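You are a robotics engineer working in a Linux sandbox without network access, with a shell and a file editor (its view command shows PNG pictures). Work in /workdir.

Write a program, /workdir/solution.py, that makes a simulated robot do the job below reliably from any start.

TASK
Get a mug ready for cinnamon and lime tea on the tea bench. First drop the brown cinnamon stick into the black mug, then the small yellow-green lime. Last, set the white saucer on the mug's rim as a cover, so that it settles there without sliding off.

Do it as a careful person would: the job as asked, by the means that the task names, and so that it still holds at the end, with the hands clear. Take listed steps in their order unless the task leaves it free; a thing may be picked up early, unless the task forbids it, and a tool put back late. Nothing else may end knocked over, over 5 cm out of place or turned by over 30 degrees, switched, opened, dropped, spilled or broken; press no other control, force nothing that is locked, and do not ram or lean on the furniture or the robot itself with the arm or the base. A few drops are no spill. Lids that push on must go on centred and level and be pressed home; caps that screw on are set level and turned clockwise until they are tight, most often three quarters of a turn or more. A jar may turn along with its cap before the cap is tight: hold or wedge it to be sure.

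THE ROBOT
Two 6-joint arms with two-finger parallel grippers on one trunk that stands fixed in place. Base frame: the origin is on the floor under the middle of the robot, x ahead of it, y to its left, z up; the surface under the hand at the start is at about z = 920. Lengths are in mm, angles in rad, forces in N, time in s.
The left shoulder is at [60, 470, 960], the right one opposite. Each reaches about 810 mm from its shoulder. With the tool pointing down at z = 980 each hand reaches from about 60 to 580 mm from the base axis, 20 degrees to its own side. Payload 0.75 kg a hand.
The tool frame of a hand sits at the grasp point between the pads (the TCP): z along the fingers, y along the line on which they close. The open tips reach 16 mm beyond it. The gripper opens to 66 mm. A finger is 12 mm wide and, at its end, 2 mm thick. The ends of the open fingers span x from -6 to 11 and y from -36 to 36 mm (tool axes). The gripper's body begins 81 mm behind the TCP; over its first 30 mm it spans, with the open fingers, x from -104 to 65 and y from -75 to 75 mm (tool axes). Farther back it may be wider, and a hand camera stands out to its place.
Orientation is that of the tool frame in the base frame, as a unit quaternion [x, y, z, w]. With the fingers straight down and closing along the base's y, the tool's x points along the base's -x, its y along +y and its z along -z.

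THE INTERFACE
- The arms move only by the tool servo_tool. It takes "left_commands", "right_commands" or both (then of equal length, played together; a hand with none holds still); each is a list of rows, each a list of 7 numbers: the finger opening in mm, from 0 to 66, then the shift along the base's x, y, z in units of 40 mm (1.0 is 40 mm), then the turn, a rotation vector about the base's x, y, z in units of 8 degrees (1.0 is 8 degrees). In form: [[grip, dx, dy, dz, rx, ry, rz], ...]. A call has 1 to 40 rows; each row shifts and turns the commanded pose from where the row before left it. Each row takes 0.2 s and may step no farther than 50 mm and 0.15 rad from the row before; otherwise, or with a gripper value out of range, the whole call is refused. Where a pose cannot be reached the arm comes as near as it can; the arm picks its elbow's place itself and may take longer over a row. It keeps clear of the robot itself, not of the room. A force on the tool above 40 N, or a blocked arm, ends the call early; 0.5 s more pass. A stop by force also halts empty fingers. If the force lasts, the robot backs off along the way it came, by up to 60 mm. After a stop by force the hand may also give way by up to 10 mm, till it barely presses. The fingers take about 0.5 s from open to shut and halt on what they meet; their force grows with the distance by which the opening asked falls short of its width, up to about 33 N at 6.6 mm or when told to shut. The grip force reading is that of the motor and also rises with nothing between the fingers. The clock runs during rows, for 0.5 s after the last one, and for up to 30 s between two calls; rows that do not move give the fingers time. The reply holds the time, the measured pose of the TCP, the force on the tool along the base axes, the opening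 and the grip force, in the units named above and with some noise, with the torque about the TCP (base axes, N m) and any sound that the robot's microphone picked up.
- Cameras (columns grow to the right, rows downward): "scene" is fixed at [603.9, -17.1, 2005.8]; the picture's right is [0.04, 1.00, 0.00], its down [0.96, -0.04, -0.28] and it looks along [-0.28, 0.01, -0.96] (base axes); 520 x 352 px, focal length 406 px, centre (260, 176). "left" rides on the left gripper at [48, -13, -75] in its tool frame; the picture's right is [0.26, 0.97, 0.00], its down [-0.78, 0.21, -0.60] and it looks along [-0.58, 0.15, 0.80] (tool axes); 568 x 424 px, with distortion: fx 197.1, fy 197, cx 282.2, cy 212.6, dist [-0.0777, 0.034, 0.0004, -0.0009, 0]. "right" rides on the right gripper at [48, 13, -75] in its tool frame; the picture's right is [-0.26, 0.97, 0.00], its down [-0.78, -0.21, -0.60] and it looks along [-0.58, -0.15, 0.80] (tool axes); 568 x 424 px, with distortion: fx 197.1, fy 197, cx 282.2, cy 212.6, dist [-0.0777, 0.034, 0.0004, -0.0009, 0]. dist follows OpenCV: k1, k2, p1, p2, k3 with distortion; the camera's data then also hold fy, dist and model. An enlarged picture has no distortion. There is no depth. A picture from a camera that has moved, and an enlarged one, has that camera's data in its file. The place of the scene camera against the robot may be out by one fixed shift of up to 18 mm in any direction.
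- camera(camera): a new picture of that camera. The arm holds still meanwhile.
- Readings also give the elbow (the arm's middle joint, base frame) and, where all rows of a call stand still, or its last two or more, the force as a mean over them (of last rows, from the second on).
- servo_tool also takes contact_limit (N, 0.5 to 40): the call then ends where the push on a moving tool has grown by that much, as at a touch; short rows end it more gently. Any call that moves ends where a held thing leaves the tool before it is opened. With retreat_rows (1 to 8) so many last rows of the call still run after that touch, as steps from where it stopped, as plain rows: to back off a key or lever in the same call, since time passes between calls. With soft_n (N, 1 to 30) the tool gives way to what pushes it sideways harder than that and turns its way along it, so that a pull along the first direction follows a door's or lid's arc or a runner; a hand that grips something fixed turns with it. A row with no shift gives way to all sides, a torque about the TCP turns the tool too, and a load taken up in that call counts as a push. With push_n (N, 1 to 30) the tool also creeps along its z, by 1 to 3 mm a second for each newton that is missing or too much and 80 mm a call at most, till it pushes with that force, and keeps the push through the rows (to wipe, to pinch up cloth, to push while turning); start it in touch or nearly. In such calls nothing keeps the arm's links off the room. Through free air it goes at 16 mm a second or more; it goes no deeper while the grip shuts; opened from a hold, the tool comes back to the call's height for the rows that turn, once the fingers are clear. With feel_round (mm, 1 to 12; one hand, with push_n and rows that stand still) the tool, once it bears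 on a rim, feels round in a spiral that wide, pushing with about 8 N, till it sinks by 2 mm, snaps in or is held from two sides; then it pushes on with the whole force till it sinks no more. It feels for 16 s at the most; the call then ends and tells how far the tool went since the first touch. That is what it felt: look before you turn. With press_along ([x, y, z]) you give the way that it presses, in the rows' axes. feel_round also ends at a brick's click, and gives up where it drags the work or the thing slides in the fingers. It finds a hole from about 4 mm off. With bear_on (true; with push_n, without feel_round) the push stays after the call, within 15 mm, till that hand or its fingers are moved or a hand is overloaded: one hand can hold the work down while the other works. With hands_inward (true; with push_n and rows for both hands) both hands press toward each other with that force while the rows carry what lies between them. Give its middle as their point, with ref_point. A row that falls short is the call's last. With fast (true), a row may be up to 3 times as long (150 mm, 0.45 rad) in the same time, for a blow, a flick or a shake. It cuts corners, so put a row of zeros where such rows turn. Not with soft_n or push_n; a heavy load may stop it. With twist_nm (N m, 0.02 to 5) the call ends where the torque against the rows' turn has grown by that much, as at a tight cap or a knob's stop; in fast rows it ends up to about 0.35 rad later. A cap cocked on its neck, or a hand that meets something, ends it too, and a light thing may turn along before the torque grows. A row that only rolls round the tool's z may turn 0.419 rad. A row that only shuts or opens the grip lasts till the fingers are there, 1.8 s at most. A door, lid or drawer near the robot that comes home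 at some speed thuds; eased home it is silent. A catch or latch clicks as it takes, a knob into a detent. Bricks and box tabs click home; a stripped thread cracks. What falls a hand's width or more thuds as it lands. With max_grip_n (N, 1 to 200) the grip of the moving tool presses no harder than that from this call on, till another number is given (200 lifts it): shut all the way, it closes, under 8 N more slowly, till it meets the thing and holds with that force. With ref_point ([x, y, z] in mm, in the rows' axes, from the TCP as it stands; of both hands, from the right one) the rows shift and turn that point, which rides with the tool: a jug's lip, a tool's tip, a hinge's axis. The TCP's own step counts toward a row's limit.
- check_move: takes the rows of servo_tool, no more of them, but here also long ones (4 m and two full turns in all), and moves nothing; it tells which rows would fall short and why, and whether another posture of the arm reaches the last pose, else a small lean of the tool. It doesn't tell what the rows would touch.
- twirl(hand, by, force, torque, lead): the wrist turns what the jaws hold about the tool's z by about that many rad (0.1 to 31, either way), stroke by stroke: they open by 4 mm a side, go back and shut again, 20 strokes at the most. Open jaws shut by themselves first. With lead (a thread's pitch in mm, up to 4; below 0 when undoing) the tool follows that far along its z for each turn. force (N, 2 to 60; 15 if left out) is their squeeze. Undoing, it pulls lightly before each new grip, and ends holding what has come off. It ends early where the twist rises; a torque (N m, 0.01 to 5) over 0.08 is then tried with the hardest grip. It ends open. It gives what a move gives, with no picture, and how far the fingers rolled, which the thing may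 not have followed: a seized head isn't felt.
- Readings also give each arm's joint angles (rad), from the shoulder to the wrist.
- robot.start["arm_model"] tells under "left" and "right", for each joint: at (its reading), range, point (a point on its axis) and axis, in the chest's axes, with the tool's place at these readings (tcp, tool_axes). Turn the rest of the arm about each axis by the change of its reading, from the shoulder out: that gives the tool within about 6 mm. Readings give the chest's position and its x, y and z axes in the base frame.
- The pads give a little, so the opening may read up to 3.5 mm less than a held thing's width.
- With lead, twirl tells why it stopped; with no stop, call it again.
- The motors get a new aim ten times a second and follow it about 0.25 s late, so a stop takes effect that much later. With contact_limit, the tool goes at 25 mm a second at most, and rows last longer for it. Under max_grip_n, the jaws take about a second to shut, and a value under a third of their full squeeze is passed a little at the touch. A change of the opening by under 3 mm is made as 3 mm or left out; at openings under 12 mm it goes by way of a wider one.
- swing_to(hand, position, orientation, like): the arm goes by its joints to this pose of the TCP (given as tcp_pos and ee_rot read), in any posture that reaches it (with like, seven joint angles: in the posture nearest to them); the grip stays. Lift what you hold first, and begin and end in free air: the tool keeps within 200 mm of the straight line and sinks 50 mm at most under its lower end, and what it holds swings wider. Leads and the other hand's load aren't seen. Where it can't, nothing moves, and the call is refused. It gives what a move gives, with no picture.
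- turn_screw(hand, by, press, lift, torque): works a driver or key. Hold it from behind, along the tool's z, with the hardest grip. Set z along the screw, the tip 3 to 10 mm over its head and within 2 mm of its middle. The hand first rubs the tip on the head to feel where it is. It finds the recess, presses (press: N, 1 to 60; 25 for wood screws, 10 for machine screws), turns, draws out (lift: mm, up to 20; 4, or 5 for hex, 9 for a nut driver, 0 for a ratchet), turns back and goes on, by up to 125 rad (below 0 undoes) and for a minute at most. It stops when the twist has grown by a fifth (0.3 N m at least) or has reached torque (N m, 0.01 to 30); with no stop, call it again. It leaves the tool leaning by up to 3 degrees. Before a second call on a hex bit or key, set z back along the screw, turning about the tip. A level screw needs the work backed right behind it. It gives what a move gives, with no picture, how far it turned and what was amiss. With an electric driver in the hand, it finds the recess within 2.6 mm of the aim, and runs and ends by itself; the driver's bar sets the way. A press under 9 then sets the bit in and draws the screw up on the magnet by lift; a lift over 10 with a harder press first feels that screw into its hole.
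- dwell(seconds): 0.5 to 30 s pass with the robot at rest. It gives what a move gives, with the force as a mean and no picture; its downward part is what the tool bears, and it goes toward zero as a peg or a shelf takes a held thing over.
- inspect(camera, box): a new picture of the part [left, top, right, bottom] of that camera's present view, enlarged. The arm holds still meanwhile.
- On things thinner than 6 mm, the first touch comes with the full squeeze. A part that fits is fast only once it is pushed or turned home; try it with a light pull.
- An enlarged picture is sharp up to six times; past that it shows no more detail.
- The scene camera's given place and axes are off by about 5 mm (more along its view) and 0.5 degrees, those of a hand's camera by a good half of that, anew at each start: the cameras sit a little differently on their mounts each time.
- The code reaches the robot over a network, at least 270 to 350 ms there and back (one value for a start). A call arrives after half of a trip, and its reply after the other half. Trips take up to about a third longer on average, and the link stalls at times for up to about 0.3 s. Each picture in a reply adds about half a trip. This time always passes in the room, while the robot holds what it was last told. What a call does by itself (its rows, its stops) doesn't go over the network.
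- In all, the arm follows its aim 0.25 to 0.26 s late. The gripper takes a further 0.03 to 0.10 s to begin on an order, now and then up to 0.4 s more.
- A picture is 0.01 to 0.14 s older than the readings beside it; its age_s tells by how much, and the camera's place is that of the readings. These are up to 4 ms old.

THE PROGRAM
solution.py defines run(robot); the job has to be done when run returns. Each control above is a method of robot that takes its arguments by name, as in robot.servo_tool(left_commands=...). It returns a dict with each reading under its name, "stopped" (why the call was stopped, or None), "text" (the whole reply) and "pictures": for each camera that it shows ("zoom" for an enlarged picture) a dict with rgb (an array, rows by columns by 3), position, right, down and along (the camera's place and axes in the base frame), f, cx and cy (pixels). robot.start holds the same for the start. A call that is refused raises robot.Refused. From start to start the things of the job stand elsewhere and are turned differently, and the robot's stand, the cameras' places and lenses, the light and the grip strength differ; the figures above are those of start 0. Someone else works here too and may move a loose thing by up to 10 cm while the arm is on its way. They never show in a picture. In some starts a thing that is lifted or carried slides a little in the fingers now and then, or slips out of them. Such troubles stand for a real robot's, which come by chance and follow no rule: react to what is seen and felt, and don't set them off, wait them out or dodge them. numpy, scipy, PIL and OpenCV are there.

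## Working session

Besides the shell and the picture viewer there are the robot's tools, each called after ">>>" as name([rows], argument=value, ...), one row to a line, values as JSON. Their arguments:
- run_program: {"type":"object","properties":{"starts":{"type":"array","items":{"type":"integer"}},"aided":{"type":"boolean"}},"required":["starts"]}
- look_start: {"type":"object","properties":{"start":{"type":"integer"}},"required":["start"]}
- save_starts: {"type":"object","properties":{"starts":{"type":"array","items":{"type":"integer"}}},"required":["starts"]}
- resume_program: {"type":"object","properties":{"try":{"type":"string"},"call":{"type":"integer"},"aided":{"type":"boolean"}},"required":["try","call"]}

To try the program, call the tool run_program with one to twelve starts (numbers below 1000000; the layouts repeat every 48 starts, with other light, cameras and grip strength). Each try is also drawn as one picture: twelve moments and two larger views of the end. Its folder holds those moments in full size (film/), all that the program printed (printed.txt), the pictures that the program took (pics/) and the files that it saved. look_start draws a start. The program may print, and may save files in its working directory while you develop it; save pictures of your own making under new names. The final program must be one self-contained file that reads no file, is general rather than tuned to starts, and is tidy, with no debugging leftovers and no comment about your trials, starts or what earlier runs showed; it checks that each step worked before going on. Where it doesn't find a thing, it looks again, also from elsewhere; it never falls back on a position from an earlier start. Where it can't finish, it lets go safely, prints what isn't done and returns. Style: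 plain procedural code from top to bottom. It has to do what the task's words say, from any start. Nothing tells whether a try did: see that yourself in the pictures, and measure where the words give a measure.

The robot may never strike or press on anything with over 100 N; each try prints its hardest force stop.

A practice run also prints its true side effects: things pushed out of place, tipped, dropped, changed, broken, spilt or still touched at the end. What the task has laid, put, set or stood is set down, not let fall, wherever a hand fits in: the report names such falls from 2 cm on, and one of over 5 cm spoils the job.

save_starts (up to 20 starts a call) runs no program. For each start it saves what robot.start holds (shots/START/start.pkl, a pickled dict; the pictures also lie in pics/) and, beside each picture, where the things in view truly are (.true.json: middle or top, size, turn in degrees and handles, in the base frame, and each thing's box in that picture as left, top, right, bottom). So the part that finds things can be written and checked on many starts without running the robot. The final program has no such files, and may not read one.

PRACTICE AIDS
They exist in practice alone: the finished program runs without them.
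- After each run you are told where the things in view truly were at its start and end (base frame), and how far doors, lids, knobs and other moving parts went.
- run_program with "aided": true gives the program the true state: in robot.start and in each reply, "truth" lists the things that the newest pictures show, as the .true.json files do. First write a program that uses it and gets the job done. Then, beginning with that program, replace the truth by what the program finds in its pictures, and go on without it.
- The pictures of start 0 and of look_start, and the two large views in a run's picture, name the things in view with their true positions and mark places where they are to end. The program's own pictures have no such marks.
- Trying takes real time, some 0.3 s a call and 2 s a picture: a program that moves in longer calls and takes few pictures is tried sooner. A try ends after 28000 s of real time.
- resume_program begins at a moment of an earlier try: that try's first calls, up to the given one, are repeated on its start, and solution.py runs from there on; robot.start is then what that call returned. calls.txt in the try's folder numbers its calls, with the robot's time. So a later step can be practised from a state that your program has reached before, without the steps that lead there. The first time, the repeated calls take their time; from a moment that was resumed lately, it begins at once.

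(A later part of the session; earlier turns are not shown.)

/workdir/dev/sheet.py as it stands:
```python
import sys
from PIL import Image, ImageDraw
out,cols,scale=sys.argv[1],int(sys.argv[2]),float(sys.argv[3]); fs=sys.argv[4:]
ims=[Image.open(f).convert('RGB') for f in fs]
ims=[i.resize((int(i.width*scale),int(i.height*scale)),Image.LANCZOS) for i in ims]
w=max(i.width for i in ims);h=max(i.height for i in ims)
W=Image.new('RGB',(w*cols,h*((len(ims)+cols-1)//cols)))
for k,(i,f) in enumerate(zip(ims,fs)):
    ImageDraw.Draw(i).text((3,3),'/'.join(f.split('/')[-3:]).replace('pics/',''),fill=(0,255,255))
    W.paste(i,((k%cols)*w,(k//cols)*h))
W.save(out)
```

>>> run_program(starts=[0,3], aided=true)

```text
start 0: the program ran to its end; ended at 157 s after 118 calls; force stops 0; side effects: none; picture: runs/005_start0/film.png
truly, at the start (base frame, mm): cinnamon stick middle [376.0, -209.0, 926.0], turned -48.0 degrees; mug middle [549.0, -5.0, 969.0], turned -146.0 degrees; lime middle [338.0, 63.0, 939.0], turned -57.0 degrees; saucer middle [522.0, 200.0, 928.0], turned -30.0 degrees; tea glass middle [560.0, -380.0, 966.0], turned 150.0 degrees; gas knob middle [587.0, 610.0, 962.0], turned to 0.0 degrees (shut 0.0, open 160.0); coffee pot middle [643.0, 388.0, 972.0], turned -65.0 degrees; serving tray middle [645.0, -600.0, 930.0], turned 0.0 degrees; water glass middle [560.0, -780.0, 978.0], turned 0.0 degrees
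truly, at the end (base frame, mm): cinnamon stick middle [376.0, -209.0, 926.0], turned -48.0 degrees; mug middle [549.0, -5.0, 969.0], turned -146.0 degrees; lime middle [338.0, 63.0, 939.0], turned -57.0 degrees; saucer middle [522.0, 200.0, 928.0], turned -30.0 degrees; tea glass middle [560.0, -380.0, 966.0], turned 150.0 degrees; gas knob middle [587.0, 610.0, 962.0], turned to 0.0 degrees (shut 0.0, open 160.0); coffee pot middle [643.0, 388.0, 972.0], turned -65.0 degrees; serving tray middle [645.0, -600.0, 930.0], turned 0.0 degrees; spark button middle [595.0, 730.0, 964.0], slid to -0.0 (shut 0.0, open 4.0); water glass middle [560.0, -780.0, 978.0], turned 0.0 degrees; steel jug middle [693.0, -406.0, 980.0], turned -160.0 degrees
truly, parts that move: gas knob turns from 0 (shut) to 160 (open) degrees: 0 at the start, 0 to 0 on the way, 0 at the end; coffee plate dial turns from 0 (shut) to 160 (open) degrees: 0 at the start, 0 to 0 on the way, 0 at the end; coffee plunger slides from 0 (shut) to 12 (open) mm: -0 at the start, -0 to -0 on the way, -0 at the end; sugar plunger slides from 0 (shut) to 12 (open) mm: -0 at the start, -0 to -0 on the way, -0 at the end; tea plunger slides from 0 (shut) to 12 (open) mm: -0 at the start, -0 to -0 on the way, -0 at the end; spark button slides from 0 (shut) to 4 (open) mm: -0 at the start, -0 to -0 on the way, -0 at the end
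 331.7, 1134.8] [-9.8, 4.9, -10.0]
10 1150.0 [398.2, 331.6, 1144.2] [-10.4, 4.3, -11.2]
10 1160.0 [398.4, 331.7, 1155.3] [-11.3, 5.6, -10.8]
-5 1155.0 [399.2, 331.5, 1153.7] [1.9, 0.2, 7.7]
-5 1150.0 [399.9, 330.9, 1147.1] [4.4, -1.9, 8.2]
-5 1145.0 [400.7, 330.3, 1141.2] [4.5, -2.7, 8.8]
-5 1140.0 [401.7, 330.1, 1136.9] [6.1, -1.1, 7.4]
-5 1135.0 [402.0, 329.8, 1129.3] [7.7, -2.7, 8.0]
-5 1130.0 [402.2, 329.8, 1122.2] [9.4, -2.9, 8.7]
-20 1110.0 [403.5, 329.3, 1101.5] [11.4, -4.9, 7.6]
0 1110.0 [403.2, 329.2, 1099.9] [11.8, -5.0, 7.8]
5 1115.0 [402.5, 329.6, 1100.9] [0.1, 1.0, -8.3]
5 1120.0 [401.9, 329.7, 1106.7] [-0.5, 0.0, -8.5]
5 1125.0 [401.9, 329.7, 1114.1] [-1.7, 0.5, -8.6]
5 1130.0 [401.1, 329.4, 1118.7] [-2.7, 2.8, -9.8]
5 1135.0 [400.8, 329.0, 1125.2] [-3.8, 3.0, -8.6]
5 1140.0 [399.8, 329.3, 1130.4] [-5.2, 1.8, -9.5]
1010.0 [399.7, 330.4, 1010.1] [3.7, 0.7, 5.5]
time: 27.2
left_tcp_pos: [398.8, 330.6, 935.1]
left_ee_rot: [0.188, 0.967, -0.033, 0.167]
left_force: [-4.6, 3.4, -3.7]
left_moment: [-0.24, -0.34, 0.05]
left_width: 66.0
left_grasp_force: 0.0
left_joint angles: [0.393, -0.084, 0.0, 2.142, -0.005, 0.742, 0.01]
left_elbow: [92.1, 457.0, 1264.1]
right_tcp_pos: [299.9, -469.8, 1158.0]
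right_ee_rot: [0.001, 1.0, 0.001, -0.005]
right_force: [0.8, 0.2, -0.2]
right_moment: 
0 [398.6, 330.7, 935.1] [-3.9, 3.4, -3.1] [0.393, -0.084, 0.0, 2.142, -0.005, 0.745, 0.01]
-5 [399.7, 330.0, 935.6] [1.7, 0.7, 7.0] [0.394, -0.084, 0.0, 2.142, -0.007, 0.737, 0.01]
-5 [400.1, 329.7, 935.1] [-1.1, 2.5, 15.4] [0.394, -0.084, 0.0, 2.145, -0.007, 0.73, 0.01]
-5 [400.2, 329.7, 935.0] [-3.2, 3.5, 26.3] [0.394, -0.087, 0.0, 2.152, -0.007, 0.716, 0.009]
5 [400.0, 329.8, 935.1] [-10.5, 4.8, 8.6] [0.394, -0.089, 0.0, 2.152, -0.007, 0.716, 0.009]
5 [398.8, 330.4, 935.1] [-5.2, 2.1, 0.4] [0.393, -0.087, 0.0, 2.15, -0.007, 0.728, 0.017]
5 [396.3, 331.2, 935.3] [-8.4, 4.2, -4.8] [0.393, -0.087, 0.0, 2.143, -0.007, 0.752, 0.014]
5 [395.4, 331.8, 936.5] [-4.8, 2.1, -5.8] [0.393, -0.087, 0.0, 2.136, -0.007, 0.77, 0.012]
5 [395.3, 331.8, 938.2] [-1.9, 0.4, -8.2] [0.393, -0.087, 0.0, 2.128, -0.007, 0.785, 0.009]
5 [395.2, 331.8, 940.9] [0.6, -0.8, -10.3] [0.393, -0.087, 0.0, 2.117, -0.007, 0.805, 0.009]
5 [396.0, 331.6, 945.0] [1.4, -1.3, -9.2] [0.393, -0.093, 0.0, 2.107, -0.005, 0.819, 0.007]
5 [395.7, 331.7, 949.6] [0.3, -0.4, -10.1] [0.393, -0.099, 0.0, 2.098, -0.007, 0.834, 0.007]
5 [395.8, 331.8, 955.0] [2.4, -0.7, -9.9] [0.393, -0.106, 0.0, 2.087, -0.007, 0.852, 0.009]

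start 3: the program ran to its end; ended at 159 s after 118 calls; force stops 0; side effects: none; picture: runs/005_start3/film.png
truly, at the start (base frame, mm): cinnamon stick middle [347.0, -160.0, 926.0], turned -128.0 degrees; mug middle [569.0, -13.0, 969.0], turned -95.0 degrees; lime middle [411.0, -10.0, 939.0], turned -71.0 degrees; saucer middle [570.0, 123.0, 928.0], turned 180.0 degrees; gas knob middle [637.0, 610.0, 962.0], turned to 0.0 degrees (shut 0.0, open 160.0)
truly, at the end (base frame, mm): cinnamon stick middle [347.0, -160.0, 926.0], turned -128.0 degrees; mug middle [569.0, -13.0, 969.0], turned -95.0 degrees; lime middle [411.0, -10.0, 939.0], turned -71.0 degrees; saucer middle [570.0, 123.0, 928.0], turned 180.0 degrees; tea glass middle [610.0, -380.0, 966.0], turned 150.0 degrees; gas knob middle [637.0, 610.0, 962.0], turned to 0.0 degrees (shut 0.0, open 160.0); tokens drawer middle [478.0, -330.0, 764.0], slid to 0.0 (shut 0.0, open 336.0)
truly, parts that move: gas knob turns from 0 (shut) to 160 (open) degrees: 0 at the start, 0 to 0 on the way, 0 at the end; coffee plate dial turns from 0 (shut) to 160 (open) degrees: 0 at the start, 0 to 0 on the way, 0 at the end; spoons drawer slides from 0 (shut) to 336 (open) mm: 0 at the start, 0 to 0 on the way, 0 at the end; coffee plunger slides from 0 (shut) to 12 (open) mm: -0 at the start, -0 to -0 on the way, -0 at the end; sugar plunger slides from 0 (shut) to 12 (open) mm: -0 at the start, -0 to -0 on the way, -0 at the end; tokens drawer slides from 0 (shut) to 336 (open) mm: 0 at the start, 0 to 0 on the way, 0 at the end; tea plunger slides from 0 (shut) to 12 (open) mm: -0 at the start, -0 to -0 on the way, -0 at the end
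98.1, 330.0, 1134.9] [-10.9, 3.9, -10.2]
10 1150.0 [398.3, 329.8, 1143.7] [-11.7, 5.0, -12.5]
10 1160.0 [398.4, 329.7, 1154.3] [-11.0, 3.5, -12.6]
-5 1155.0 [399.3, 329.3, 1154.3] [3.1, -1.4, 8.7]
-5 1150.0 [400.8, 328.9, 1149.2] [3.3, -0.2, 8.0]
-5 1145.0 [401.0, 328.9, 1140.1] [7.0, -2.8, 8.6]
-5 1140.0 [401.6, 328.6, 1134.3] [7.0, -3.8, 8.7]
-5 1135.0 [402.1, 328.3, 1128.8] [8.2, -3.7, 8.8]
-5 1130.0 [402.3, 328.4, 1122.7] [10.2, -3.9, 10.2]
-20 1110.0 [402.6, 328.5, 1098.9] [13.4, -6.8, 7.4]
0 1110.0 [402.3, 328.4, 1098.1] [13.7, -6.0, 6.7]
5 1115.0 [401.5, 329.0, 1099.3] [-0.1, -0.8, -10.1]
5 1120.0 [400.6, 329.4, 1103.8] [-0.8, 0.1, -8.3]
5 1125.0 [400.7, 329.5, 1110.5] [-3.1, 0.9, -8.9]
5 1130.0 [400.6, 329.5, 1116.8] [-3.8, 2.0, -9.2]
5 1135.0 [400.1, 329.8, 1123.1] [-4.1, 0.7, -8.9]
5 1140.0 [400.2, 329.9, 1130.5] [-7.2, 1.6, -9.7]
1010.0 [399.5, 329.9, 1009.6] [3.3, -1.2, 6.2]
time: 27.5
left_tcp_pos: [399.2, 330.6, 937.4]
left_ee_rot: [0.189, 0.967, -0.035, 0.169]
left_force: [-4.2, 1.9, -3.6]
left_moment: [-0.3, -0.32, 0.06]
left_width: 66.0
left_grasp_force: 0.0
left_joint angles: [0.389, -0.087, 0.0, 2.14, 0.002, 0.744, 0.002]
left_elbow: [91.0, 456.9, 1264.1]
right_tcp_pos: [254.6, -139.5, 1205.8]
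right_ee_rot: [-0.001, 1.0, 0.0, -0.001]
right_force: [-0.9, -1.1, -0.8]
right_moment: [
0 [398.1, 330.8, 937.4] [-4.9, 1.0, -4.1] [0.389, -0.087, 0.0, 2.138, 0.003, 0.752, 0.002]
-5 [399.0, 330.5, 937.8] [0.8, -0.7, 4.9] [0.389, -0.087, 0.0, 2.138, 0.003, 0.749, -0.005]
-5 [399.4, 330.4, 937.3] [-0.4, 0.2, 18.4] [0.389, -0.087, 0.0, 2.14, 0.002, 0.742, -0.007]
-5 [400.0, 330.4, 937.5] [-5.7, 2.9, 27.2] [0.389, -0.089, 0.0, 2.145, 0.002, 0.733, -0.014]
5 [400.0, 330.4, 937.5] [-5.6, 4.3, 13.8] [0.389, -0.091, 0.0, 2.145, 0.002, 0.731, -0.014]
5 [398.5, 330.9, 937.5] [-5.6, 3.4, -0.9] [0.389, -0.091, 0.0, 2.143, 0.002, 0.742, 0.003]
5 [397.1, 331.6, 937.6] [-5.7, 2.0, -2.8] [0.389, -0.091, 0.0, 2.14, 0.002, 0.757, 0.002]
5 [395.9, 332.0, 939.1] [-6.8, 3.1, -6.7] [0.389, -0.091, 0.0, 2.129, 0.002, 0.778, 0.002]
5 [395.8, 332.2, 941.0] [-3.6, 1.7, -8.1] [0.389, -0.091, 0.0, 2.121, 0.002, 0.796, 0.002]
5 [396.1, 332.1, 943.6] [-1.4, 0.3, -9.4] [0.389, -0.091, 0.0, 2.11, 0.002, 0.813, 0.0]
5 [396.4, 331.9, 947.2] [-0.1, -1.1, -9.4] [0.389, -0.093, 0.0, 2.098, 0.002, 0.831, 0.0]
5 [397.0, 331.6, 952.6] [0.3, 0.1, -10.3] [0.389, -0.098, 0.0, 2.086, 0.002, 0.848, 0.0]
5 [396.7, 331.8, 957.3] [0.6, -0.2, -9.7] [0.389, -0.105, 0.0, 2.075, 0.002, 0.867, 0.0]
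```

```bash
cd /workdir; ls runs/005_start0; cat > dev/kin.py <<'E'
import numpy as np
from scipy.spatial.transform import Rotation as Rot
SH={'left':np.array([60,470,960.]),'right':np.array([60,-470,960.])}
def Ry(a): return Rot.from_rotvec([0,a,0]).as_matrix()
def Rz(a): return Rot.from_rotvec([0,0,a]).as_matrix()
def fk(h,q):
    s=-1 if h=='left' else 1
    q1,q2,_,q4,q5,q6,q7=q
    R=Rz(s*q1)@Ry(q2); p=SH[h]+R@[60,0,300]
    R=R@Ry(q4); p=p+R@[0,0,300]
    R=R@Rz(s*q5)@Ry(q6); p=p+R@[0,0,200]
    return p,R@Rz(s*q7)
def ik(h,p,R,q0):
    from scipy.optimize import least_squares
    idx=[0,1,3,4,5,6]
    def f(x):
        q=np.zeros(7);q[idx]=x;a,B=fk(h,q)
        return np.r_[a-p,200*Rot.from_matrix(B@R.T).as_rotvec()]
    q=np.zeros(7);q[idx]=least_squares(f,np.array(q0)[idx]).x
    return q
E
cat > /tmp/an.py <<'E'
import sys; sys.path.insert(0,'/workdir/dev')
from kin import *
import pickle
np.set_printoptions(precision=1,suppress=True,linewidth=200)
LOG,pics,T=pickle.load(open('runs/005_start0/log.pkl','rb'))
prev=None
for l in LOG:
    if l['tag']=='c': continue
    h=l['hand'];q=np.array(l['joint angles']);p,R=fk(h,q);Rm=Rot.from_quat(l['ee_rot']).as_matrix()
    qc=ik(h,*l['cmd'],q)
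    i=[0,1,3,4,5,6]
    print(h[0],l['tag'][:3],'fkerr %.1f %.2f'%(np.linalg.norm(p-l['tcp_pos']),np.degrees(Rot.from_matrix(R@Rm.T).magnitude())),'err',np.array(l['tcp_pos'])-l['cmd'][0],np.degrees(Rot.from_matrix(Rm@l['cmd'][1].T).as_rotvec()),'dq',((q-qc)[i]*1000).round().astype(int),'mv',((qc-prev)[i]*1000).round().astype(int) if prev is not None else '')
    prev=qc
E
python3 /tmp/an.py | head -70
```

```text
calls.txt
film
film.png
log.pkl
pics
printed.txt
solution.py
l swi fkerr 0.6 0.22 err [-0.8  2.3 -0.1] [0.3 0.6 0.3] dq [-5  5 -6  0 16 -2] mv 
l z fkerr 0.4 0.09 err [-1.4  1.7 -6. ] [0.2 0.8 0.2] dq [-4  1 16  2 -2 -2] mv [   0   19 -154    0  135    0]
l z fkerr 0.8 0.09 err [-1.5  1.7 -5.2] [0.2 0.8 0.2] dq [-4  3 12  2  1 -2] mv [0 0 0 0 0 0]
l z fkerr 0.7 0.09 err [-1.8  1.6 -5.8] [0.2 0.8 0.2] dq [-4  0 18  2 -1  0] mv [  0   8 -42   0  34   0]
l z fkerr 0.8 0.04 err [-1.6  1.7 -4.7] [0.2 0.8 0.2] dq [-4  0 15  2  0  0] mv [  0   9 -44   0  35   0]
l z fkerr 0.6 0.05 err [-0.8  1.5 -1.3] [0.2 0.7 0.1] dq [-4  5 -2  2 10  0] mv [  0  -5  22   0 -17   0]
l z fkerr 0.5 0.09 err [-0.1  0.9 -2.9] [0.2 0.8 0.2] dq [-4  9 -3  2 11  0] mv [  0  -4  22   0 -17   0]
l z fkerr 0.7 0.07 err [ 0.7  0.3 -3.8] [0.4 1.  0.2] dq [-4 13 -3  2 10  0] mv [  0  -4  21   0 -17   0]
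l z fkerr 0.5 0.13 err [ 1.7  0.1 -3.1] [0.2 1.  0.1] dq [ -4  17 -10   2  12  -2] mv [  0  -4  21   0 -17   0]
l z fkerr 0.7 0.09 err [ 2.  -0.2 -5.7] [0.4 1.3 0.2] dq [-4 20 -6  2  9 -2] mv [  0  -3  20   0 -17   0]
l z fkerr 0.8 0.21 err [ 2.2 -0.2 -7.8] [0.5 1.5 0.2] dq [-4 23 -1  2  9 -2] mv [  0  -3  20   0 -17   0]
l z fkerr 0.8 0.02 err [ 3.5 -0.7 -8.5] [0.7 1.8 0.1] dq [ -4  32 -10   2  11  -2] mv [  0  -9  77   0 -67   0]
l z fkerr 0.9 0.11 err [  3.2  -0.8 -10.1] [0.7 1.8 0.1] dq [-4 32 -5  2  8 -2] mv [0 0 0 0 0 0]
l z fkerr 0.4 0.12 err [  2.5  -0.4 -14.1] [0.7 2.  0.2] dq [-4 28 10  2  1 -2] mv [  0   2 -19   0  17   0]
l z fkerr 0.7 0.12 err [  1.9  -0.3 -13.3] [0.7 2.  0.2] dq [-4 26 10  2  1 -2] mv [  0   2 -19   0  17   0]
l z fkerr 0.7 0.11 err [  1.9  -0.3 -10.9] [0.6 1.8 0.2] dq [-4 24  6  2  3 -2] mv [  0   2 -19   0  17   0]
l z fkerr 0.6 0.13 err [  1.1  -0.6 -11.3] [0.5 1.7 0.2] dq [-2 21 11  2  2  2] mv [  0   3 -20   0  17   0]
l z fkerr 0.5 0.15 err [ 0.8 -1.  -9.8] [0.4 1.5 0.1] dq [ 0 18 10  2  1  2] mv [  0   3 -20   0  17   0]
l z fkerr 0.7 0.11 err [-0.2 -0.7 -9.6] [0.5 1.5 0.2] dq [ 0 15 12  2  1  2] mv [  0   3 -20   0  17   0]
l z fkerr 0.5 0.10 err [-0.3  0.4  0.1] [0.2 0.6 0. ] dq [-2  6 -8  0 14 -2] mv [   0    4  432    0 -437    0]
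l swi fkerr 0.6 0.10 err [  2.7  -0.2 -14.2] [1.2 1.8 0. ] dq [-5 28 11  2  1 -5] mv [ 140 -324   -8    0  -17    0]
l big fkerr 1.0 0.14 err [ -1.4   3.4 -10.6] [0.9 0.9 0.3] dq [-1  4 20 -5  1  5] mv [ 227  776 -632    0 -258    0]
l sma fkerr 0.9 0.08 err [  0.9  -1.5 -16.3] [ 0.8  1.1 -0.3] dq [ 0 23 10  9 -9 -9] mv [ -1 -19   9   0  25  -1]
l sma fkerr 0.6 0.03 err [ -0.3   2.4 -10.2] [1.2 1.4 0.3] dq [-3 12  0 -2 20  5] mv [  2  10  10   0 -61 -30]
l sma fkerr 0.5 0.21 err [ 0.3  2.7 -5.8] [ 0.9  0.5 -0.1] dq [ -4   5   3   5   9 -16] mv [ 3 14 -3  0  1 31]
l big fkerr 0.8 0.10 err [  3.   -3.3 -14.1] [ 0.8  1.6 -0.3] dq [ 2 33 -3  3  1 -5] mv [-266 -427  443    0   39    0]
l sma fkerr 0.7 0.10 err [-2.7  1.8 -5.4] [0.4 0.5 0.2] dq [ 0 -2 16 -3 -2  5] mv [  0  38 -96   0 169  58]
l sma fkerr 0.4 0.12 err [  1.6  -3.  -15.8] [ 1.1  1.9 -0.1] dq [ 7 32  3 -7  5  6] mv [-33 -75  93   0 -94 -31]
l sma fkerr 0.9 0.12 err [  4.1  -0.7 -13.4] [1.  2.1 0.4] dq [-4 35 -8  0 12  1] mv [  12  -89  130    0 -140    9]
l big fkerr 0.8 0.17 err [ 0.2  5.8 -9.4] [1.3 1.3 0.1] dq [-10   2  13  12  13 -16] mv [ 308  522 -557    0  -38 1535]
l sma fkerr 1.0 0.14 err [ -0.2  -2.5 -15.6] [1.4 1.9 0.1] dq [ 3 28 -8 -2 22  7] mv [-16 -24  47   0 -66 -38]
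l sma fkerr 1.2 0.06 err [ -0.8  -1.1 -18.2] [ 1.2  1.  -0.3] dq [  1  20  21   2 -13  -6] mv [ -4   8 -26   0 109  39]
l sma fkerr 0.6 0.05 err [  4.2   0.6 -24.3] [ 2.1  2.  -0.1] dq [ -9  39   0  12  14 -18] mv [ 17 -35  65   0 -64  50]
l big fkerr 0.7 0.13 err [  6.6  -4.7 -11. ] [0.8 1.2 0. ] dq [  2  43 -16   0  -1   0] mv [-244 -390  318    0  343  -51]
l sma fkerr 0.7 0.09 err [  4.1  -3.  -11.8] [ 1.2  2.1 -0.1] dq [  1  41 -19   3  19  -4] mv [-26 -33  59   0 -68 -39]
l sma fkerr 0.7 0.10 err [  3.   -2.8 -11.8] [ 1.   2.  -0.4] dq [  1  37 -12   5  16  -8] mv [-20 -23  47   0 -59  45]
l sma fkerr 1.1 0.06 err [  2.9  -3.  -12. ] [ 1.1  1.7 -0.3] dq [ 3 36 -9 -2  9 -3] mv [-10 -26  22   0  -4  57]
l big fkerr 0.6 0.15 err [ -0.1   3.8 -10.4] [0.7 0.6 0.8] dq [ -1  -2  32 -12 -13  14] mv [  290   734  -889     0   145 -1633]
l sma fkerr 1.1 0.07 err [-3.2  1.7 -9.5] [0.9 1.  0.2] dq [ 2  0 20 -5  3  6] mv [-12   8  -4   0 -17 -55]
l sma fkerr 0.3 0.15 err [  3.   -1.2 -29.1] [2.2 2.1 0.1] dq [-2 44  4 -2  7 -2] mv [  24  -96  180    0 -145   38]
l sma fkerr 0.8 0.10 err [ -0.5   0.7 -19. ] [1.1 1.2 0.5] dq [  3  13  32  -7 -18  13] mv [ -2  29 -91   0 172 -46]
l big fkerr 0.7 0.18 err [  1.8  -1.1 -12.4] [1.2 1.8 0. ] dq [ 2 29 -5 -2 14  0] mv [-212 -667  968    0 -551   64]
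l sma fkerr 0.9 0.10 err [ -0.    1.4 -17.9] [1.2 1.8 0.4] dq [-2 24 18 -7 -5 10] mv [  2   2 -29   0  29  -1]
l sma fkerr 1.0 0.18 err [  2.7  -0.2 -10.9] [0.7 1.1 0.3] dq [  0  26   2 -10  -2  14] mv [  0  -9  23   0  20 -79]
l sma fkerr 0.7 0.13 err [-1.5  4.7 -6.2] [0.6 0.1 0.2] dq [-5 -4 21 -7 -7 -1] mv [  61   35 -102    0  165  132]
l big fkerr 0.8 0.10 err [  0.3   3.  -11.1] [0.9 0.8 0.2] dq [-3  2 28 -2 -8  0] mv [  142   753 -1112     0   538  1518]
l sma fkerr 0.7 0.19 err [  4.1  -0.3 -30.9] [2.6 2.4 0.3] dq [-4 50 -3  0 14 -1] mv [   1  -63  128    0 -109   17]
l sma fkerr 0.7 0.06 err [  4.   -1.4 -29.6] [2.1 2.5 0.6] dq [-3 50 -3  0 10  9] mv [ 10 -42 107   0 -78 -93]
l sma fkerr 0.8 0.21 err [  1.4   1.4 -19.2] [1.6 1.4 0.3] dq [-2 21 15 -3 -1  0] mv [  1  29 -76   0  82  88]
l big fkerr 0.9 0.15 err [  2.   -0.9 -16. ] [1.2 1.9 0.1] dq [ 0 35  2  0  4  0] mv [-238 -572  793    0 -242  -12]
l sma fkerr 0.7 0.14 err [  4.6   2.  -16. ] [1.  2.  0.7] dq [-10  34   0   3   5   0] mv [ 17 -49  28   0 -41  -8]
l sma fkerr 0.4 0.10 err [  3.8   2.  -18.2] [1.4 1.9 0.2] dq [-10  32  11   2   0  -9] mv [ 25 -30 -18   0  97  41]
l sma fkerr 1.1 0.22 err [-2.9  1.5 -5.8] [0.3 0.7 0.1] dq [ 0  0 17  2  1  2] mv [ -15   57 -122    0  181  -44]
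l big fkerr 0.5 0.14 err [ 1.7 -1.  -8.2] [-0.1  1.8  0.1] dq [ 2 18 15  3  0  3] mv [ -574  -186   -96     0   844 -1560]
r swi fkerr 0.5 0.11 err [ 3.2  0.8 -7.3] [-1.   1.5 -0.1] dq [-3 28 -9  2 14 -3] mv [ 530 -158  384    0 -924    0]
r big fkerr 1.2 0.17 err [ -1.   -4.8 -11.1] [-1.4  1.3 -0.1] dq [-5  5 15  0 14 -5] mv [ 231  707 -485    0 -478    0]
r sma fkerr 1.0 0.11 err [  4.7   2.1 -21.1] [-1.8  1.7 -0. ] dq [ -4  41 -12   5  12  -7] mv [  27  -33   98    0 -126   33]
r sma fkerr 0.6 0.13 err [-2.2 -0.1 -9.5] [-1.1  0.5  0.4] dq [ 3  7 10 -5  4 -5] mv [ -9  41 -69   0  41 117]
r sma fkerr 1.2 0.14 err [-2.4 -0.4 -9.1] [-0.3  0.9 -0.3] dq [ 4  6 16 -5 -4 15] mv [ -22   14  -27    0   66 -232]
r big fkerr 0.9 0.23 err [  4.6   3.1 -23.7] [-1.8  1.3 -0.1] dq [ 0 45 -2 -7 -5  0] mv [ 24 -67  42   0  59  81]
r sma fkerr 1.2 0.06 err [  1.6   1.6 -29.2] [-2.1  2.3 -0.7] dq [  1  43  11 -10   0  19] mv [ 31   0 -20   0  49 -56]
r sma fkerr 0.8 0.12 err [ -2.9  -2.4 -12. ] [-1.3  0.7  0.2] dq [ 2  4 23 -5  0 -2] mv [  1  83 -80   0 -13  21]
r sma fkerr 1.3 0.15 err [  1.3   5.6 -25.7] [-2.1  1.8  0.3] dq [ 6 47 -4 -7  9  6] mv [-13 -59  65   0 -76  20]
r big fkerr 1.1 0.15 err [-2.7 -0.8 -9.8] [-0.9  0.6  0.2] dq [ 3  4 21  0 -6 -5] mv [ -35   50 -172    0  327 1586]
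r sma fkerr 1.0 0.15 err [ 0.7  0.9 -9.4] [-0.8  0.8 -0.1] dq [ 0 17 -1  0  2  4] mv [  2 -13  28   0 -11 -15]
r sma fkerr 0.9 0.08 err [  0.6   1.5 -15.3] [-1.2  1.5  0.1] dq [ 1 26  0  5  7 -2] mv [-12  -9  34   0 -63 -12]
r sma fkerr 1.2 0.22 err [  3.6   1.6 -22.1] [-1.8  1.8 -0. ] dq [-2 43 -7  3 12 -7] mv [ 20 -18  61   0 -48  46]
r big fkerr 0.9 0.10 err [  1.9   5.  -22.9] [-2.   2.1  0.2] dq [  6  48 -10  -2  11   2] mv [ -37 -105  241    0 -255  -19]
r sma fkerr 1.1 0.03 err [  0.3   3.9 -17.2] [-1.2  1.6  0.4] dq [ 3 35 -6  9  5 -8] mv [-17  12  17   0 -23  -9]
r sma fkerr 1.0 0.22 err [  1.8   4.2 -21.6] [-1.4  2.2  0.1] dq [ 4 41 -5  5  5 -1] mv [-23 -47  25   0 -14 -71]Exception ignored on flushing sys.stdout:
BrokenPipeError: [Errno 32] Broken pipe
```

```bash
cd /workdir; python3 dev/sheet.py /tmp/a.png 4 0.75 $(ls runs/005_start3/pics/*.png | grep -v 000_)
```

```text
(no output)
```

View /tmp/a.png

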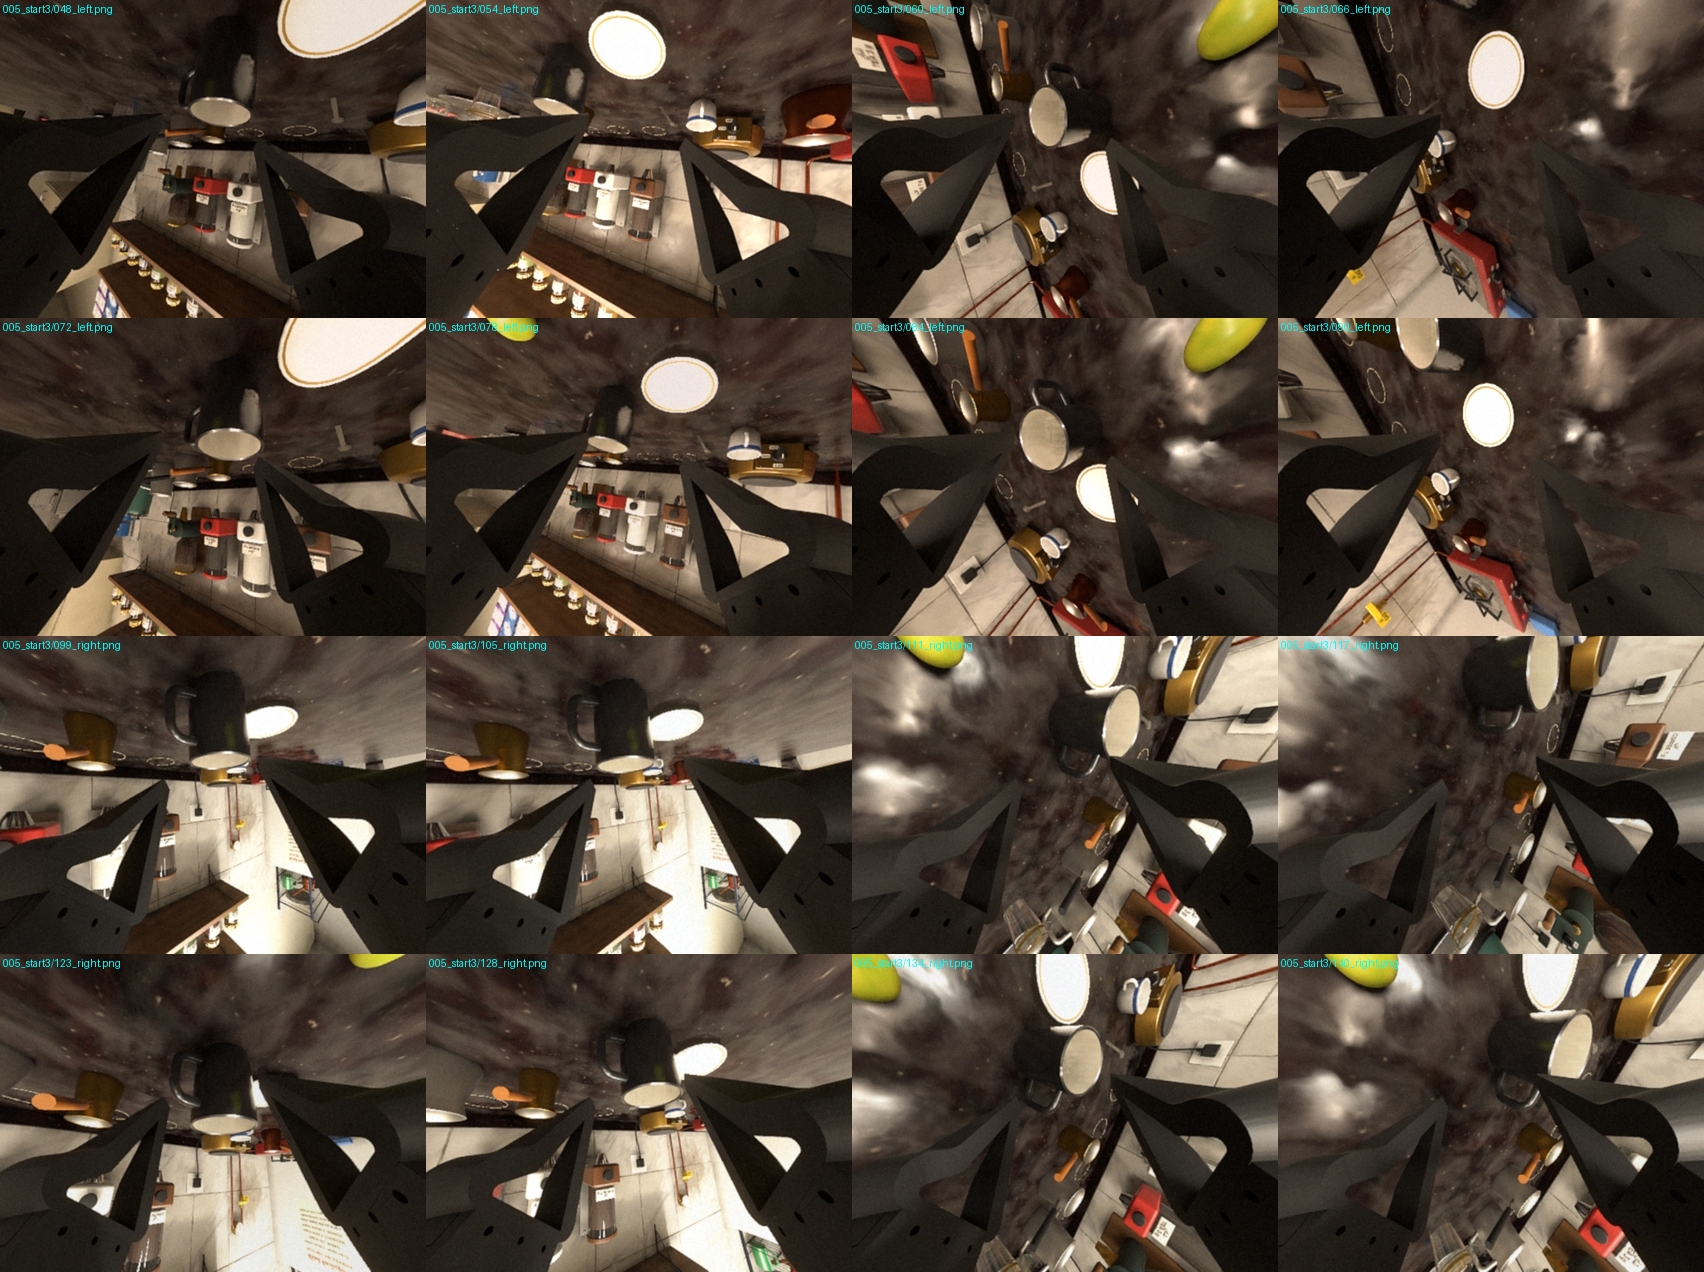

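```bash
cd /workdir; cat > dev/vis.py <<'E'
import numpy as np, cv2
from scipy.optimize import least_squares
from scipy.ndimage import map_coordinates, gaussian_filter1d
from scipy.spatial.transform import Rotation as Rot
def axes(p): return np.array([p['right'],p['down'],p['along']])
def project(p,X):
    d=(np.asarray(X,float)-p['position'])@axes(p).T
    z=np.maximum(d[...,2],1e-3); x,y=d[...,0]/z,d[...,1]/z
    k1,k2,p1,p2,_=p.get('dist',np.zeros(5)); r2=x*x+y*y; g=1+k1*r2+k2*r2*r2
    x,y=x*g+2*p1*x*y+p2*(r2+2*x*x),y*g+p1*(r2+2*y*y)+2*p2*x*y
    return np.stack([p['cx']+p['f']*x,p['cy']+p.get('fy',p['f'])*y],-1)
def sample(img,uv,off=0.5):
    return map_coordinates(img,[uv[...,1]-off,uv[...,0]-off],order=1,cval=np.nan)
def basis(n):
    a=np.cross([0,1,0],n);a/=np.linalg.norm(a);return a,np.cross(n,a)
A=np.linspace(0,2*np.pi,90,endpoint=False)
def fit(p,c,n,r,img,widths=(12,6,3),ridge=False):
    for w in widths:
        a,b=basis(n); dirs=np.outer(np.cos(A),a)+np.outer(np.sin(A),b)
        rr=r+np.arange(-w-3,w+3.01,.25); X=c+dirs[:,None]*rr[None,:,None]
        pr=sample(img,project(p,X))
        g=-gaussian_filter1d(pr,5,axis=1,order=2) if ridge else -gaussian_filter1d(pr,3,axis=1,order=1)
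        g=np.nan_to_num(g)[:,12:-12]; k=g.argmax(1); s=g.max(1); ok=s>0.25*np.median(s)
        E=X[np.arange(len(A)),k+12][ok]; rays=E-p['position']
        def res(x):
            m=np.r_[x[3:5],1];m/=np.linalg.norm(m)
            P=p['position']+rays*(((x[:3]-p['position'])@m)/(rays@m))[:,None]
            return np.r_[np.linalg.norm(P-x[:3],axis=1)-r,x[3:5]*1]
        o=least_squares(res,np.r_[c,n[:2]/n[2]],loss='cauchy',f_scale=w/6,x_scale=[1,1,1,.02,.02]); c=o.x[:3];n=np.r_[o.x[3:5],1];n/=np.linalg.norm(n)
    return c,n,(np.abs(o.fun[:-2])<.7).sum()/len(A),np.median(np.abs(o.fun[:-2]))
def coarse(p,c,r,img,span=36):
    g=np.arange(-span,span+1,3.); best=None
    dirs=np.c_[np.cos(A[::3]),np.sin(A[::3]),0*A[::3]]
    C=c+np.stack(np.meshgrid(g,g,[-12,-6,0,6,12]),-1).reshape(-1,3)
    s=np.nan_to_num(np.clip(sample(img,project(p,C[:,None]+dirs*(r-6)))-sample(img,project(p,C[:,None]+dirs*(r+5))),-80,80)).mean(1)
    return C[s.argmax()]
E
cat > /tmp/an.py <<'E'
import sys; sys.path.insert(0,'/workdir/dev')
from kin import *; from vis import *
import pickle
np.set_printoptions(precision=1,suppress=True,linewidth=200)
for run in ('005_start0','005_start3'):
  LOG,pics,T=pickle.load(open(f'runs/{run}/log.pkl','rb')); T={t['name']:t for t in T}
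  s=np.array(T['saucer']['centre'])+[0,0,8]
  m=np.array(T['mug']['centre']); y=np.radians(T['mug']['yaw']); m=m-18*np.array([np.cos(y),np.sin(y),0])+[0,0,49]
  for i,(h,p,l) in enumerate(pics):
    rgb=p['rgb'].astype(float); g=rgb.mean(2)
    tg,r=(s,56) if h=='left' and i%2 else (m,37)
    c=coarse(p,tg,r,g); c,n,q,e=fit(p,c,np.array([0,0,1.]),r,g)
    Rc=Rot.align_vectors([[0,0,1]],[n])[0]
    cam=tg-Rc.apply(c-p['position']); tcp=cam+Rc.apply(np.array(l['tcp_pos'])-p['position'])
    az=np.arctan2(*(tg-SH[h])[1::-1]); Z=Rz(az)
    print(run,h,i,r,'seen-true',(c-tg)@Z,'tilt(rad,tan)',np.degrees(Rc.as_rotvec())@Z,'true-read tcp',(tcp-l['tcp_pos'])@Z,'q %.2f %.2f'%(q,e),'dist %.0f'%np.linalg.norm(tg-p['position']))
E
python3 /tmp/an.py
```

```text
005_start0 left 0 37 seen-true [  3.3  11.1 -19.5] tilt(rad,tan) [ 0.1 -1.2  0. ] true-read tcp [ -4.8 -11.2  17.3] q 0.60 0.51 dist 201
005_start0 left 1 56 seen-true [ -6.    4.2 -19.5] tilt(rad,tan) [ 1.9 -3.   0. ] true-read tcp [ -3.1 -10.2  14.6] q 0.83 0.21 dist 262
005_start0 left 2 37 seen-true [  2.8  16.3 -24.3] tilt(rad,tan) [-1.7  1.   0. ] true-read tcp [ -1.6 -14.   27.1] q 0.72 0.45 dist 204
005_start0 left 3 56 seen-true [ -7.8   5.1 -21.4] tilt(rad,tan) [ 1.9 -2.6  0. ] true-read tcp [  0.1 -10.8  16.2] q 0.97 0.24 dist 271
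005_start0 left 4 37 seen-true [  1.8  10.6 -18.4] tilt(rad,tan) [-0.4 -0.9  0. ] true-read tcp [ -2.8 -10.1  17.2] q 0.58 0.54 dist 191
005_start0 left 5 56 seen-true [ -7.3   7.5 -21.5] tilt(rad,tan) [ 1.1 -3.4  0. ] true-read tcp [ -2.  -10.5  14.1] q 0.91 0.24 dist 262
005_start0 left 6 37 seen-true [ -1.2  13.4 -20.2] tilt(rad,tan) [-3.6 -0.6  0. ] true-read tcp [ 0.5 -9.  21.4] q 0.53 0.52 dist 183
005_start0 left 7 56 seen-true [-11.4   4.8 -20.6] tilt(rad,tan) [ 1.5 -2.9  0. ] true-read tcp [ 2.1 -9.5 14.2] q 0.91 0.24 dist 290
005_start0 right 8 37 seen-true [ 7.7 -6.5  0.5] tilt(rad,tan) [-1.8  0.3  0. ] true-read tcp [-7.4  8.1 -0.2] q 0.49 0.76 dist 206
005_start0 right 9 37 seen-true [-4.1 -2.3  1.9] tilt(rad,tan) [-0.6 -0.   0. ] true-read tcp [ 4.1  2.9 -2.3] q 0.43 1.00 dist 211
005_start0 right 10 37 seen-true [ 3.3 -9.7 -5.3] tilt(rad,tan) [1.4 3.2 0. ] true-read tcp [-0.5  8.4 13. ] q 0.52 0.51 dist 208
005_start0 right 11 37 seen-true [ 4.9 -9.9 -3.5] tilt(rad,tan) [-1.3  2.5  0. ] true-read tcp [-2.9 11.  11. ] q 0.60 0.38 dist 226
005_start0 right 12 37 seen-true [ 7.9 -6.1 -1.4] tilt(rad,tan) [-1.1  2.6  0. ] true-read tcp [-6.7  6.6  5.6] q 0.50 0.75 dist 183
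005_start0 right 13 37 seen-true [ 8.  -6.  -2.5] tilt(rad,tan) [-1.4  3.1  0. ] true-read tcp [-4.8  7.4  8.1] q 0.59 0.48 dist 205
005_start0 right 14 37 seen-true [ 4.3 -9.2 -7.3] tilt(rad,tan) [1.4 5.1 0. ] true-read tcp [ 2.   7.5 16.3] q 0.64 0.52 dist 196
005_start0 right 15 37 seen-true [ 43.5 -20.3 -26.9] tilt(rad,tan) [-0.1  8.5  0. ] true-read tcp [-35.5  20.3  50.6] q 0.40 0.78 dist 188
005_start3 left 0 37 seen-true [ -0.1   6.6 -11.8] tilt(rad,tan) [1.8 1.2 0. ] true-read tcp [ 1.5 -8.7 13.1] q 0.61 0.43 dist 186
005_start3 left 1 56 seen-true [ -3.8  -0.4 -11. ] tilt(rad,tan) [ 3.1 -0.7  0. ] true-read tcp [ 1.8 -8.5 10.8] q 0.97 0.23 dist 257
005_start3 left 2 37 seen-true [  1.6   9.7 -13.1] tilt(rad,tan) [-0.8  3.5  0. ] true-read tcp [ 2.4 -8.8 19.1] q 0.70 0.46 dist 189
005_start3 left 3 56 seen-true [ -2.4   1.6 -10.7] tilt(rad,tan) [ 2.  -0.8  0. ] true-read tcp [ 0.3 -7.   9.5] q 1.00 0.21 dist 266
005_start3 left 4 37 seen-true [ -0.7   5.9 -11.6] tilt(rad,tan) [0.8 2.2 0. ] true-read tcp [ 3.  -6.8 14. ] q 0.63 0.40 dist 177
005_start3 left 5 56 seen-true [ -6.9   1.1 -14.9] tilt(rad,tan) [ 2.7 -1.2  0. ] true-read tcp [ 3.7 -8.3 10.7] q 0.96 0.22 dist 259
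005_start3 left 6 37 seen-true [-0.2  7.  -9.9] tilt(rad,tan) [-0.5  1.7  0. ] true-read tcp [ 2.1 -6.4 12.3] q 0.67 0.33 dist 178
005_start3 left 7 56 seen-true [ -5.9  -0.3 -11.4] tilt(rad,tan) [ 1.6 -1.1  0. ] true-read tcp [ 2.5 -4.6  8.6] q 0.97 0.22 dist 288
005_start3 right 8 37 seen-true [ 4.1 -5.9 12.7] tilt(rad,tan) [-4.5  3.9  0. ] true-read tcp [-1.2  9.3 -5.3] q 0.49 0.75 dist 202
005_start3 right 9 37 seen-true [ 3.5 -6.8 10.6] tilt(rad,tan) [-3.8  4.4  0. ] true-read tcp [ 0.   9.7 -3.8] q 0.40 1.13 dist 207
005_start3 right 10 37 seen-true [ 6.5 -9.6  4.8] tilt(rad,tan) [-2.6  6.5  0. ] true-read tcp [-1.9 11.4  9.4] q 0.50 0.70 dist 200
005_start3 right 11 37 seen-true [ 14.2 -15.5   9.4] tilt(rad,tan) [-2.5  6.7  0. ] true-read tcp [-9.6 17.3 11.4] q 0.42 0.64 dist 220
005_start3 right 12 37 seen-true [ 0.7 -0.5 10.6] tilt(rad,tan) [-3.5  3.6  0. ] true-read tcp [ 0.1  1.2 -4.7] q 0.46 0.92 dist 180
005_start3 right 13 37 seen-true [ 6.3 -1.   9.4] tilt(rad,tan) [-4.4  5.   0. ] true-read tcp [-2.3  4.5 -0.5] q 0.59 0.50 dist 199
005_start3 right 14 37 seen-true [ 2.3 -6.3  4. ] tilt(rad,tan) [-2.4  7.2  0. ] true-read tcp [4.9 8.7 6.2] q 0.60 0.50 dist 186
005_start3 right 15 37 seen-true [28.  -7.6 -4.5] tilt(rad,tan) [8.2 3.8 0. ] true-read tcp [-26.3   3.9  15.3] q 0.26 1.42 dist 179
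```

```bash
cd /workdir
cat > dev/motion.py <<'E'
import numpy as np, cv2, pickle
from scipy.optimize import least_squares
from scipy.ndimage import map_coordinates, gaussian_filter1d
from scipy.spatial.transform import Rotation as Rot
SHOULDER={'left':np.array([60,470,960.]),'right':np.array([60,-470,960.])}
UP=np.array([0,0,1.])
UPPER=np.hypot(60,300)
def turn(axis,a): return Rot.from_rotvec(np.array(axis,float)*a).as_matrix()
def fk(hand,q):
    R=turn(UP,q[0])@turn([0,1,0],q[1]); p=SHOULDER[hand]+R@[60,0,300]
    R=R@turn([0,1,0],q[2]); p=p+300*R[:,2]
    R=R@turn(UP,q[3])@turn([0,1,0],q[4])@turn(UP,q[5])
    return p+200*R[:,2],R
def ik(hand,p,R):
    w=p-200*R[:,2]-SHOULDER[hand]; d=np.linalg.norm(w)
    if d>602: return None
    q0=np.arctan2(w[1],w[0])
    q1=np.arccos(w[2]/d)-np.arccos((UPPER**2+d*d-300**2)/(2*UPPER*d))-np.arctan2(60,300)
    q2=np.arccos((d*d-UPPER**2-300**2)/(600*UPPER))+np.arctan2(60,300)
    W=(turn(UP,q0)@turn([0,1,0],q1+q2)).T@R
    q3=np.arctan(W[1,2]/W[0,2]) if abs(W[1,2])>1e-6 else 0.
    W=turn(UP,-q3)@W
    return np.array([q0,q1,q2,q3,np.arctan2(W[0,2],W[2,2]),np.arctan2(W[1,0],W[1,1])])
def facing(hand,p,pitch,roll):
    d=p-SHOULDER[hand]
    return turn(UP,np.arctan2(d[1],d[0]))@turn([0,1,0],np.radians(90+pitch))@turn(UP,np.radians(roll))
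arms={}
def note(hand,r):
    a=arms[hand]; q=np.delete(r[hand+'_joint angles'],2)
    a['q']=q*([-1,1,1,-1,1,-1] if hand=='left' else 1)
    a['pos']=np.array(r[hand+'_tcp_pos']); a['rot']=Rot.from_quat(r[hand+'_ee_rot']).as_matrix()
    a['width']=r[hand+'_width']; a['force']=np.array(r[hand+'_force']); a['r']=r
def setup(robot):
    for h in SHOULDER:
        arms[h]={'grip':66,'lag':np.array([[-.004,.002,-.008,0,-.003,0],[.004,.04,.018,0,.012,0]])}; note(h,robot.start)
        p=np.array([280,SHOULDER[h][1],1170.]); R=facing(h,p,80,0)
        note(h,robot.swing_to(hand=h,position=list(p),orientation=list(Rot.from_matrix(R).as_quat())))
        arms[h]['aim']=ik(h,p,R)
def drive(robot,hand,goal,step=25,free=True):
    a=arms[hand]; way=goal-a['q']; rising,falling=way>.0015,way<-.0015
    lag=np.where(rising,a['lag'][0],np.where(falling,a['lag'][1],a['q']-a['aim'])); lag[[3,5]]=0
    first,last=a['q']-lag,goal-lag
    first[[3,5]]=a['aim'][[3,5]]
    n=int(np.ceil(max(1,np.linalg.norm(fk(hand,last)[0]-fk(hand,first)[0])/step,np.abs(last-first)[3:].sum()/.1,abs(way[0])/.08)))
    poses=[fk(hand,q) for q in [a['aim'],*np.linspace(first,last,n+1)]]
    rows=[[a['grip'],*((p1-p0)/40),*(Rot.from_matrix(R1@R0.T).as_rotvec(degrees=True)/8)] for (p0,R0),(p1,R1) in zip(poses,poses[1:])]
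    for k in range(0,len(rows),40):
        r=robot.servo_tool(**{hand+'_commands':rows[k:k+40]})
        if r['stopped']: print('STOPPED',r['stopped'])
    note(hand,r); a['aim']=last
    if free:
        seen=np.clip(a['q']-last,-.04,.07)
        a['lag']=np.where([rising,falling],seen,a['lag'])
def move(robot,hand,p,R,step=25,tries=3,tol=2.,free=True):
    goal=ik(hand,p,R); errs=[]
    for _ in range(tries):
        drive(robot,hand,goal,step,free)
        e=fk(hand,arms[hand]['q'])[0]-p; errs.append(e.round(1).tolist())
        if np.linalg.norm(e)<tol: break
    print('   move',p.round(0),errs,'F',arms[hand]['force'])
def grip(robot,hand,w,rows=3,**kw):
    arms[hand]['grip']=w
    note(hand,robot.servo_tool(**{hand+'_commands':[[w,0,0,0,0,0,0]]*rows},**kw))
    return arms[hand]['width']
E
cat > dev/exp1.py <<'E'
def run(robot):
    np.set_printoptions(precision=1,suppress=True)
    T={t['name']:t for t in robot.start['truth']}
    print(T['saucer'])
    setup(robot); h='left'; a=arms[h]
    c=np.array(T['saucer']['centre'])+[0,0,8]
    th=47; W=26; roll=-90; tiltp=0; tiltr=0
    grip(robot,h,W)
    def pose(c,rt,back):
        u=c-SHOULDER[h];u[2]=0;u/=np.linalg.norm(u)
        t=np.radians(th); z=u*np.cos(t)-UP*np.sin(t); upt=u*np.sin(t)+UP*np.cos(t)
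        p=c-u*rt-UP*14.5-(16+back)*z+upt*W/2
        return p,facing(h,p,th-tiltp,roll-tiltr)
    def look(c,n=UP,span=36):
        pic=robot.camera(camera=h)['pictures'][h]; g=pic['rgb'].mean(2)
        c,n,q,e=fit(pic,coarse(pic,c,56,g,span),n,56,g)
        Rc=Rot.align_vectors([UP],[n])[0]
        return c,n,Rc,q
    for back in (90,40,25):
        move(robot,h,*pose(c,45,back))
        c1,n,Rc,q=look(c)
        c=a['pos']+Rc.apply(c1-a['pos'])
        u=c-SHOULDER[h];u[2]=0;u/=np.linalg.norm(u)
        rv=Rc.as_rotvec(degrees=True); tiltp=rv@np.cross(UP,u); tiltr=rv@u/np.cos(np.radians(th))
        print('look',c,'tilt',tiltp,tiltr,q)
    for rt,back in ((45,0),(45,-3),(40,-3)):
        move(robot,h,*pose(c,rt,back),step=6,tries=1,free=False)
        c1,n,Rc,q=look(c,span=12); print('in tool',(c1-a['pos'])@a['rot'],'horizontal',Rc.apply(c1-a['pos'])@u,'z',Rc.apply(c1-a['pos'])[2],q)
    print('width',grip(robot,h,0,4),a['r'][h+'_grasp_force'],a['pos'],a['force'])
    r=robot.camera(camera=h); print([t for t in r['truth'] if t['name']=='saucer'])
    p=a['pos']+[0,0,70]
    move(robot,h,p,facing(h,p,36,roll-tiltr),step=8,tries=1); print(a['width'])
    c1,n,Rc,q=look(p+u*50+UP*5,span=15); print('held',(c1-a['pos'])@a['rot'],'n tool',100*n@a['rot'],q)
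    r=robot.camera(camera='scene'); print([t for t in r['truth'] if t['name']=='saucer'])
    uv=project(r['pictures']['scene'],p+u*30)
    robot.inspect(camera='scene',box=[int(uv[0]-43),int(uv[1]-30),int(uv[0]+43),int(uv[1]+30)])
    robot.dwell(seconds=10)
    c1,n,Rc,q=look(p+u*50+UP*5,span=15); print('held',(c1-a['pos'])@a['rot'],'n tool',100*n@a['rot'],q)
E
cat dev/motion.py dev/vis.py dev/exp1.py > solution.py
```

```text
(no output)
```

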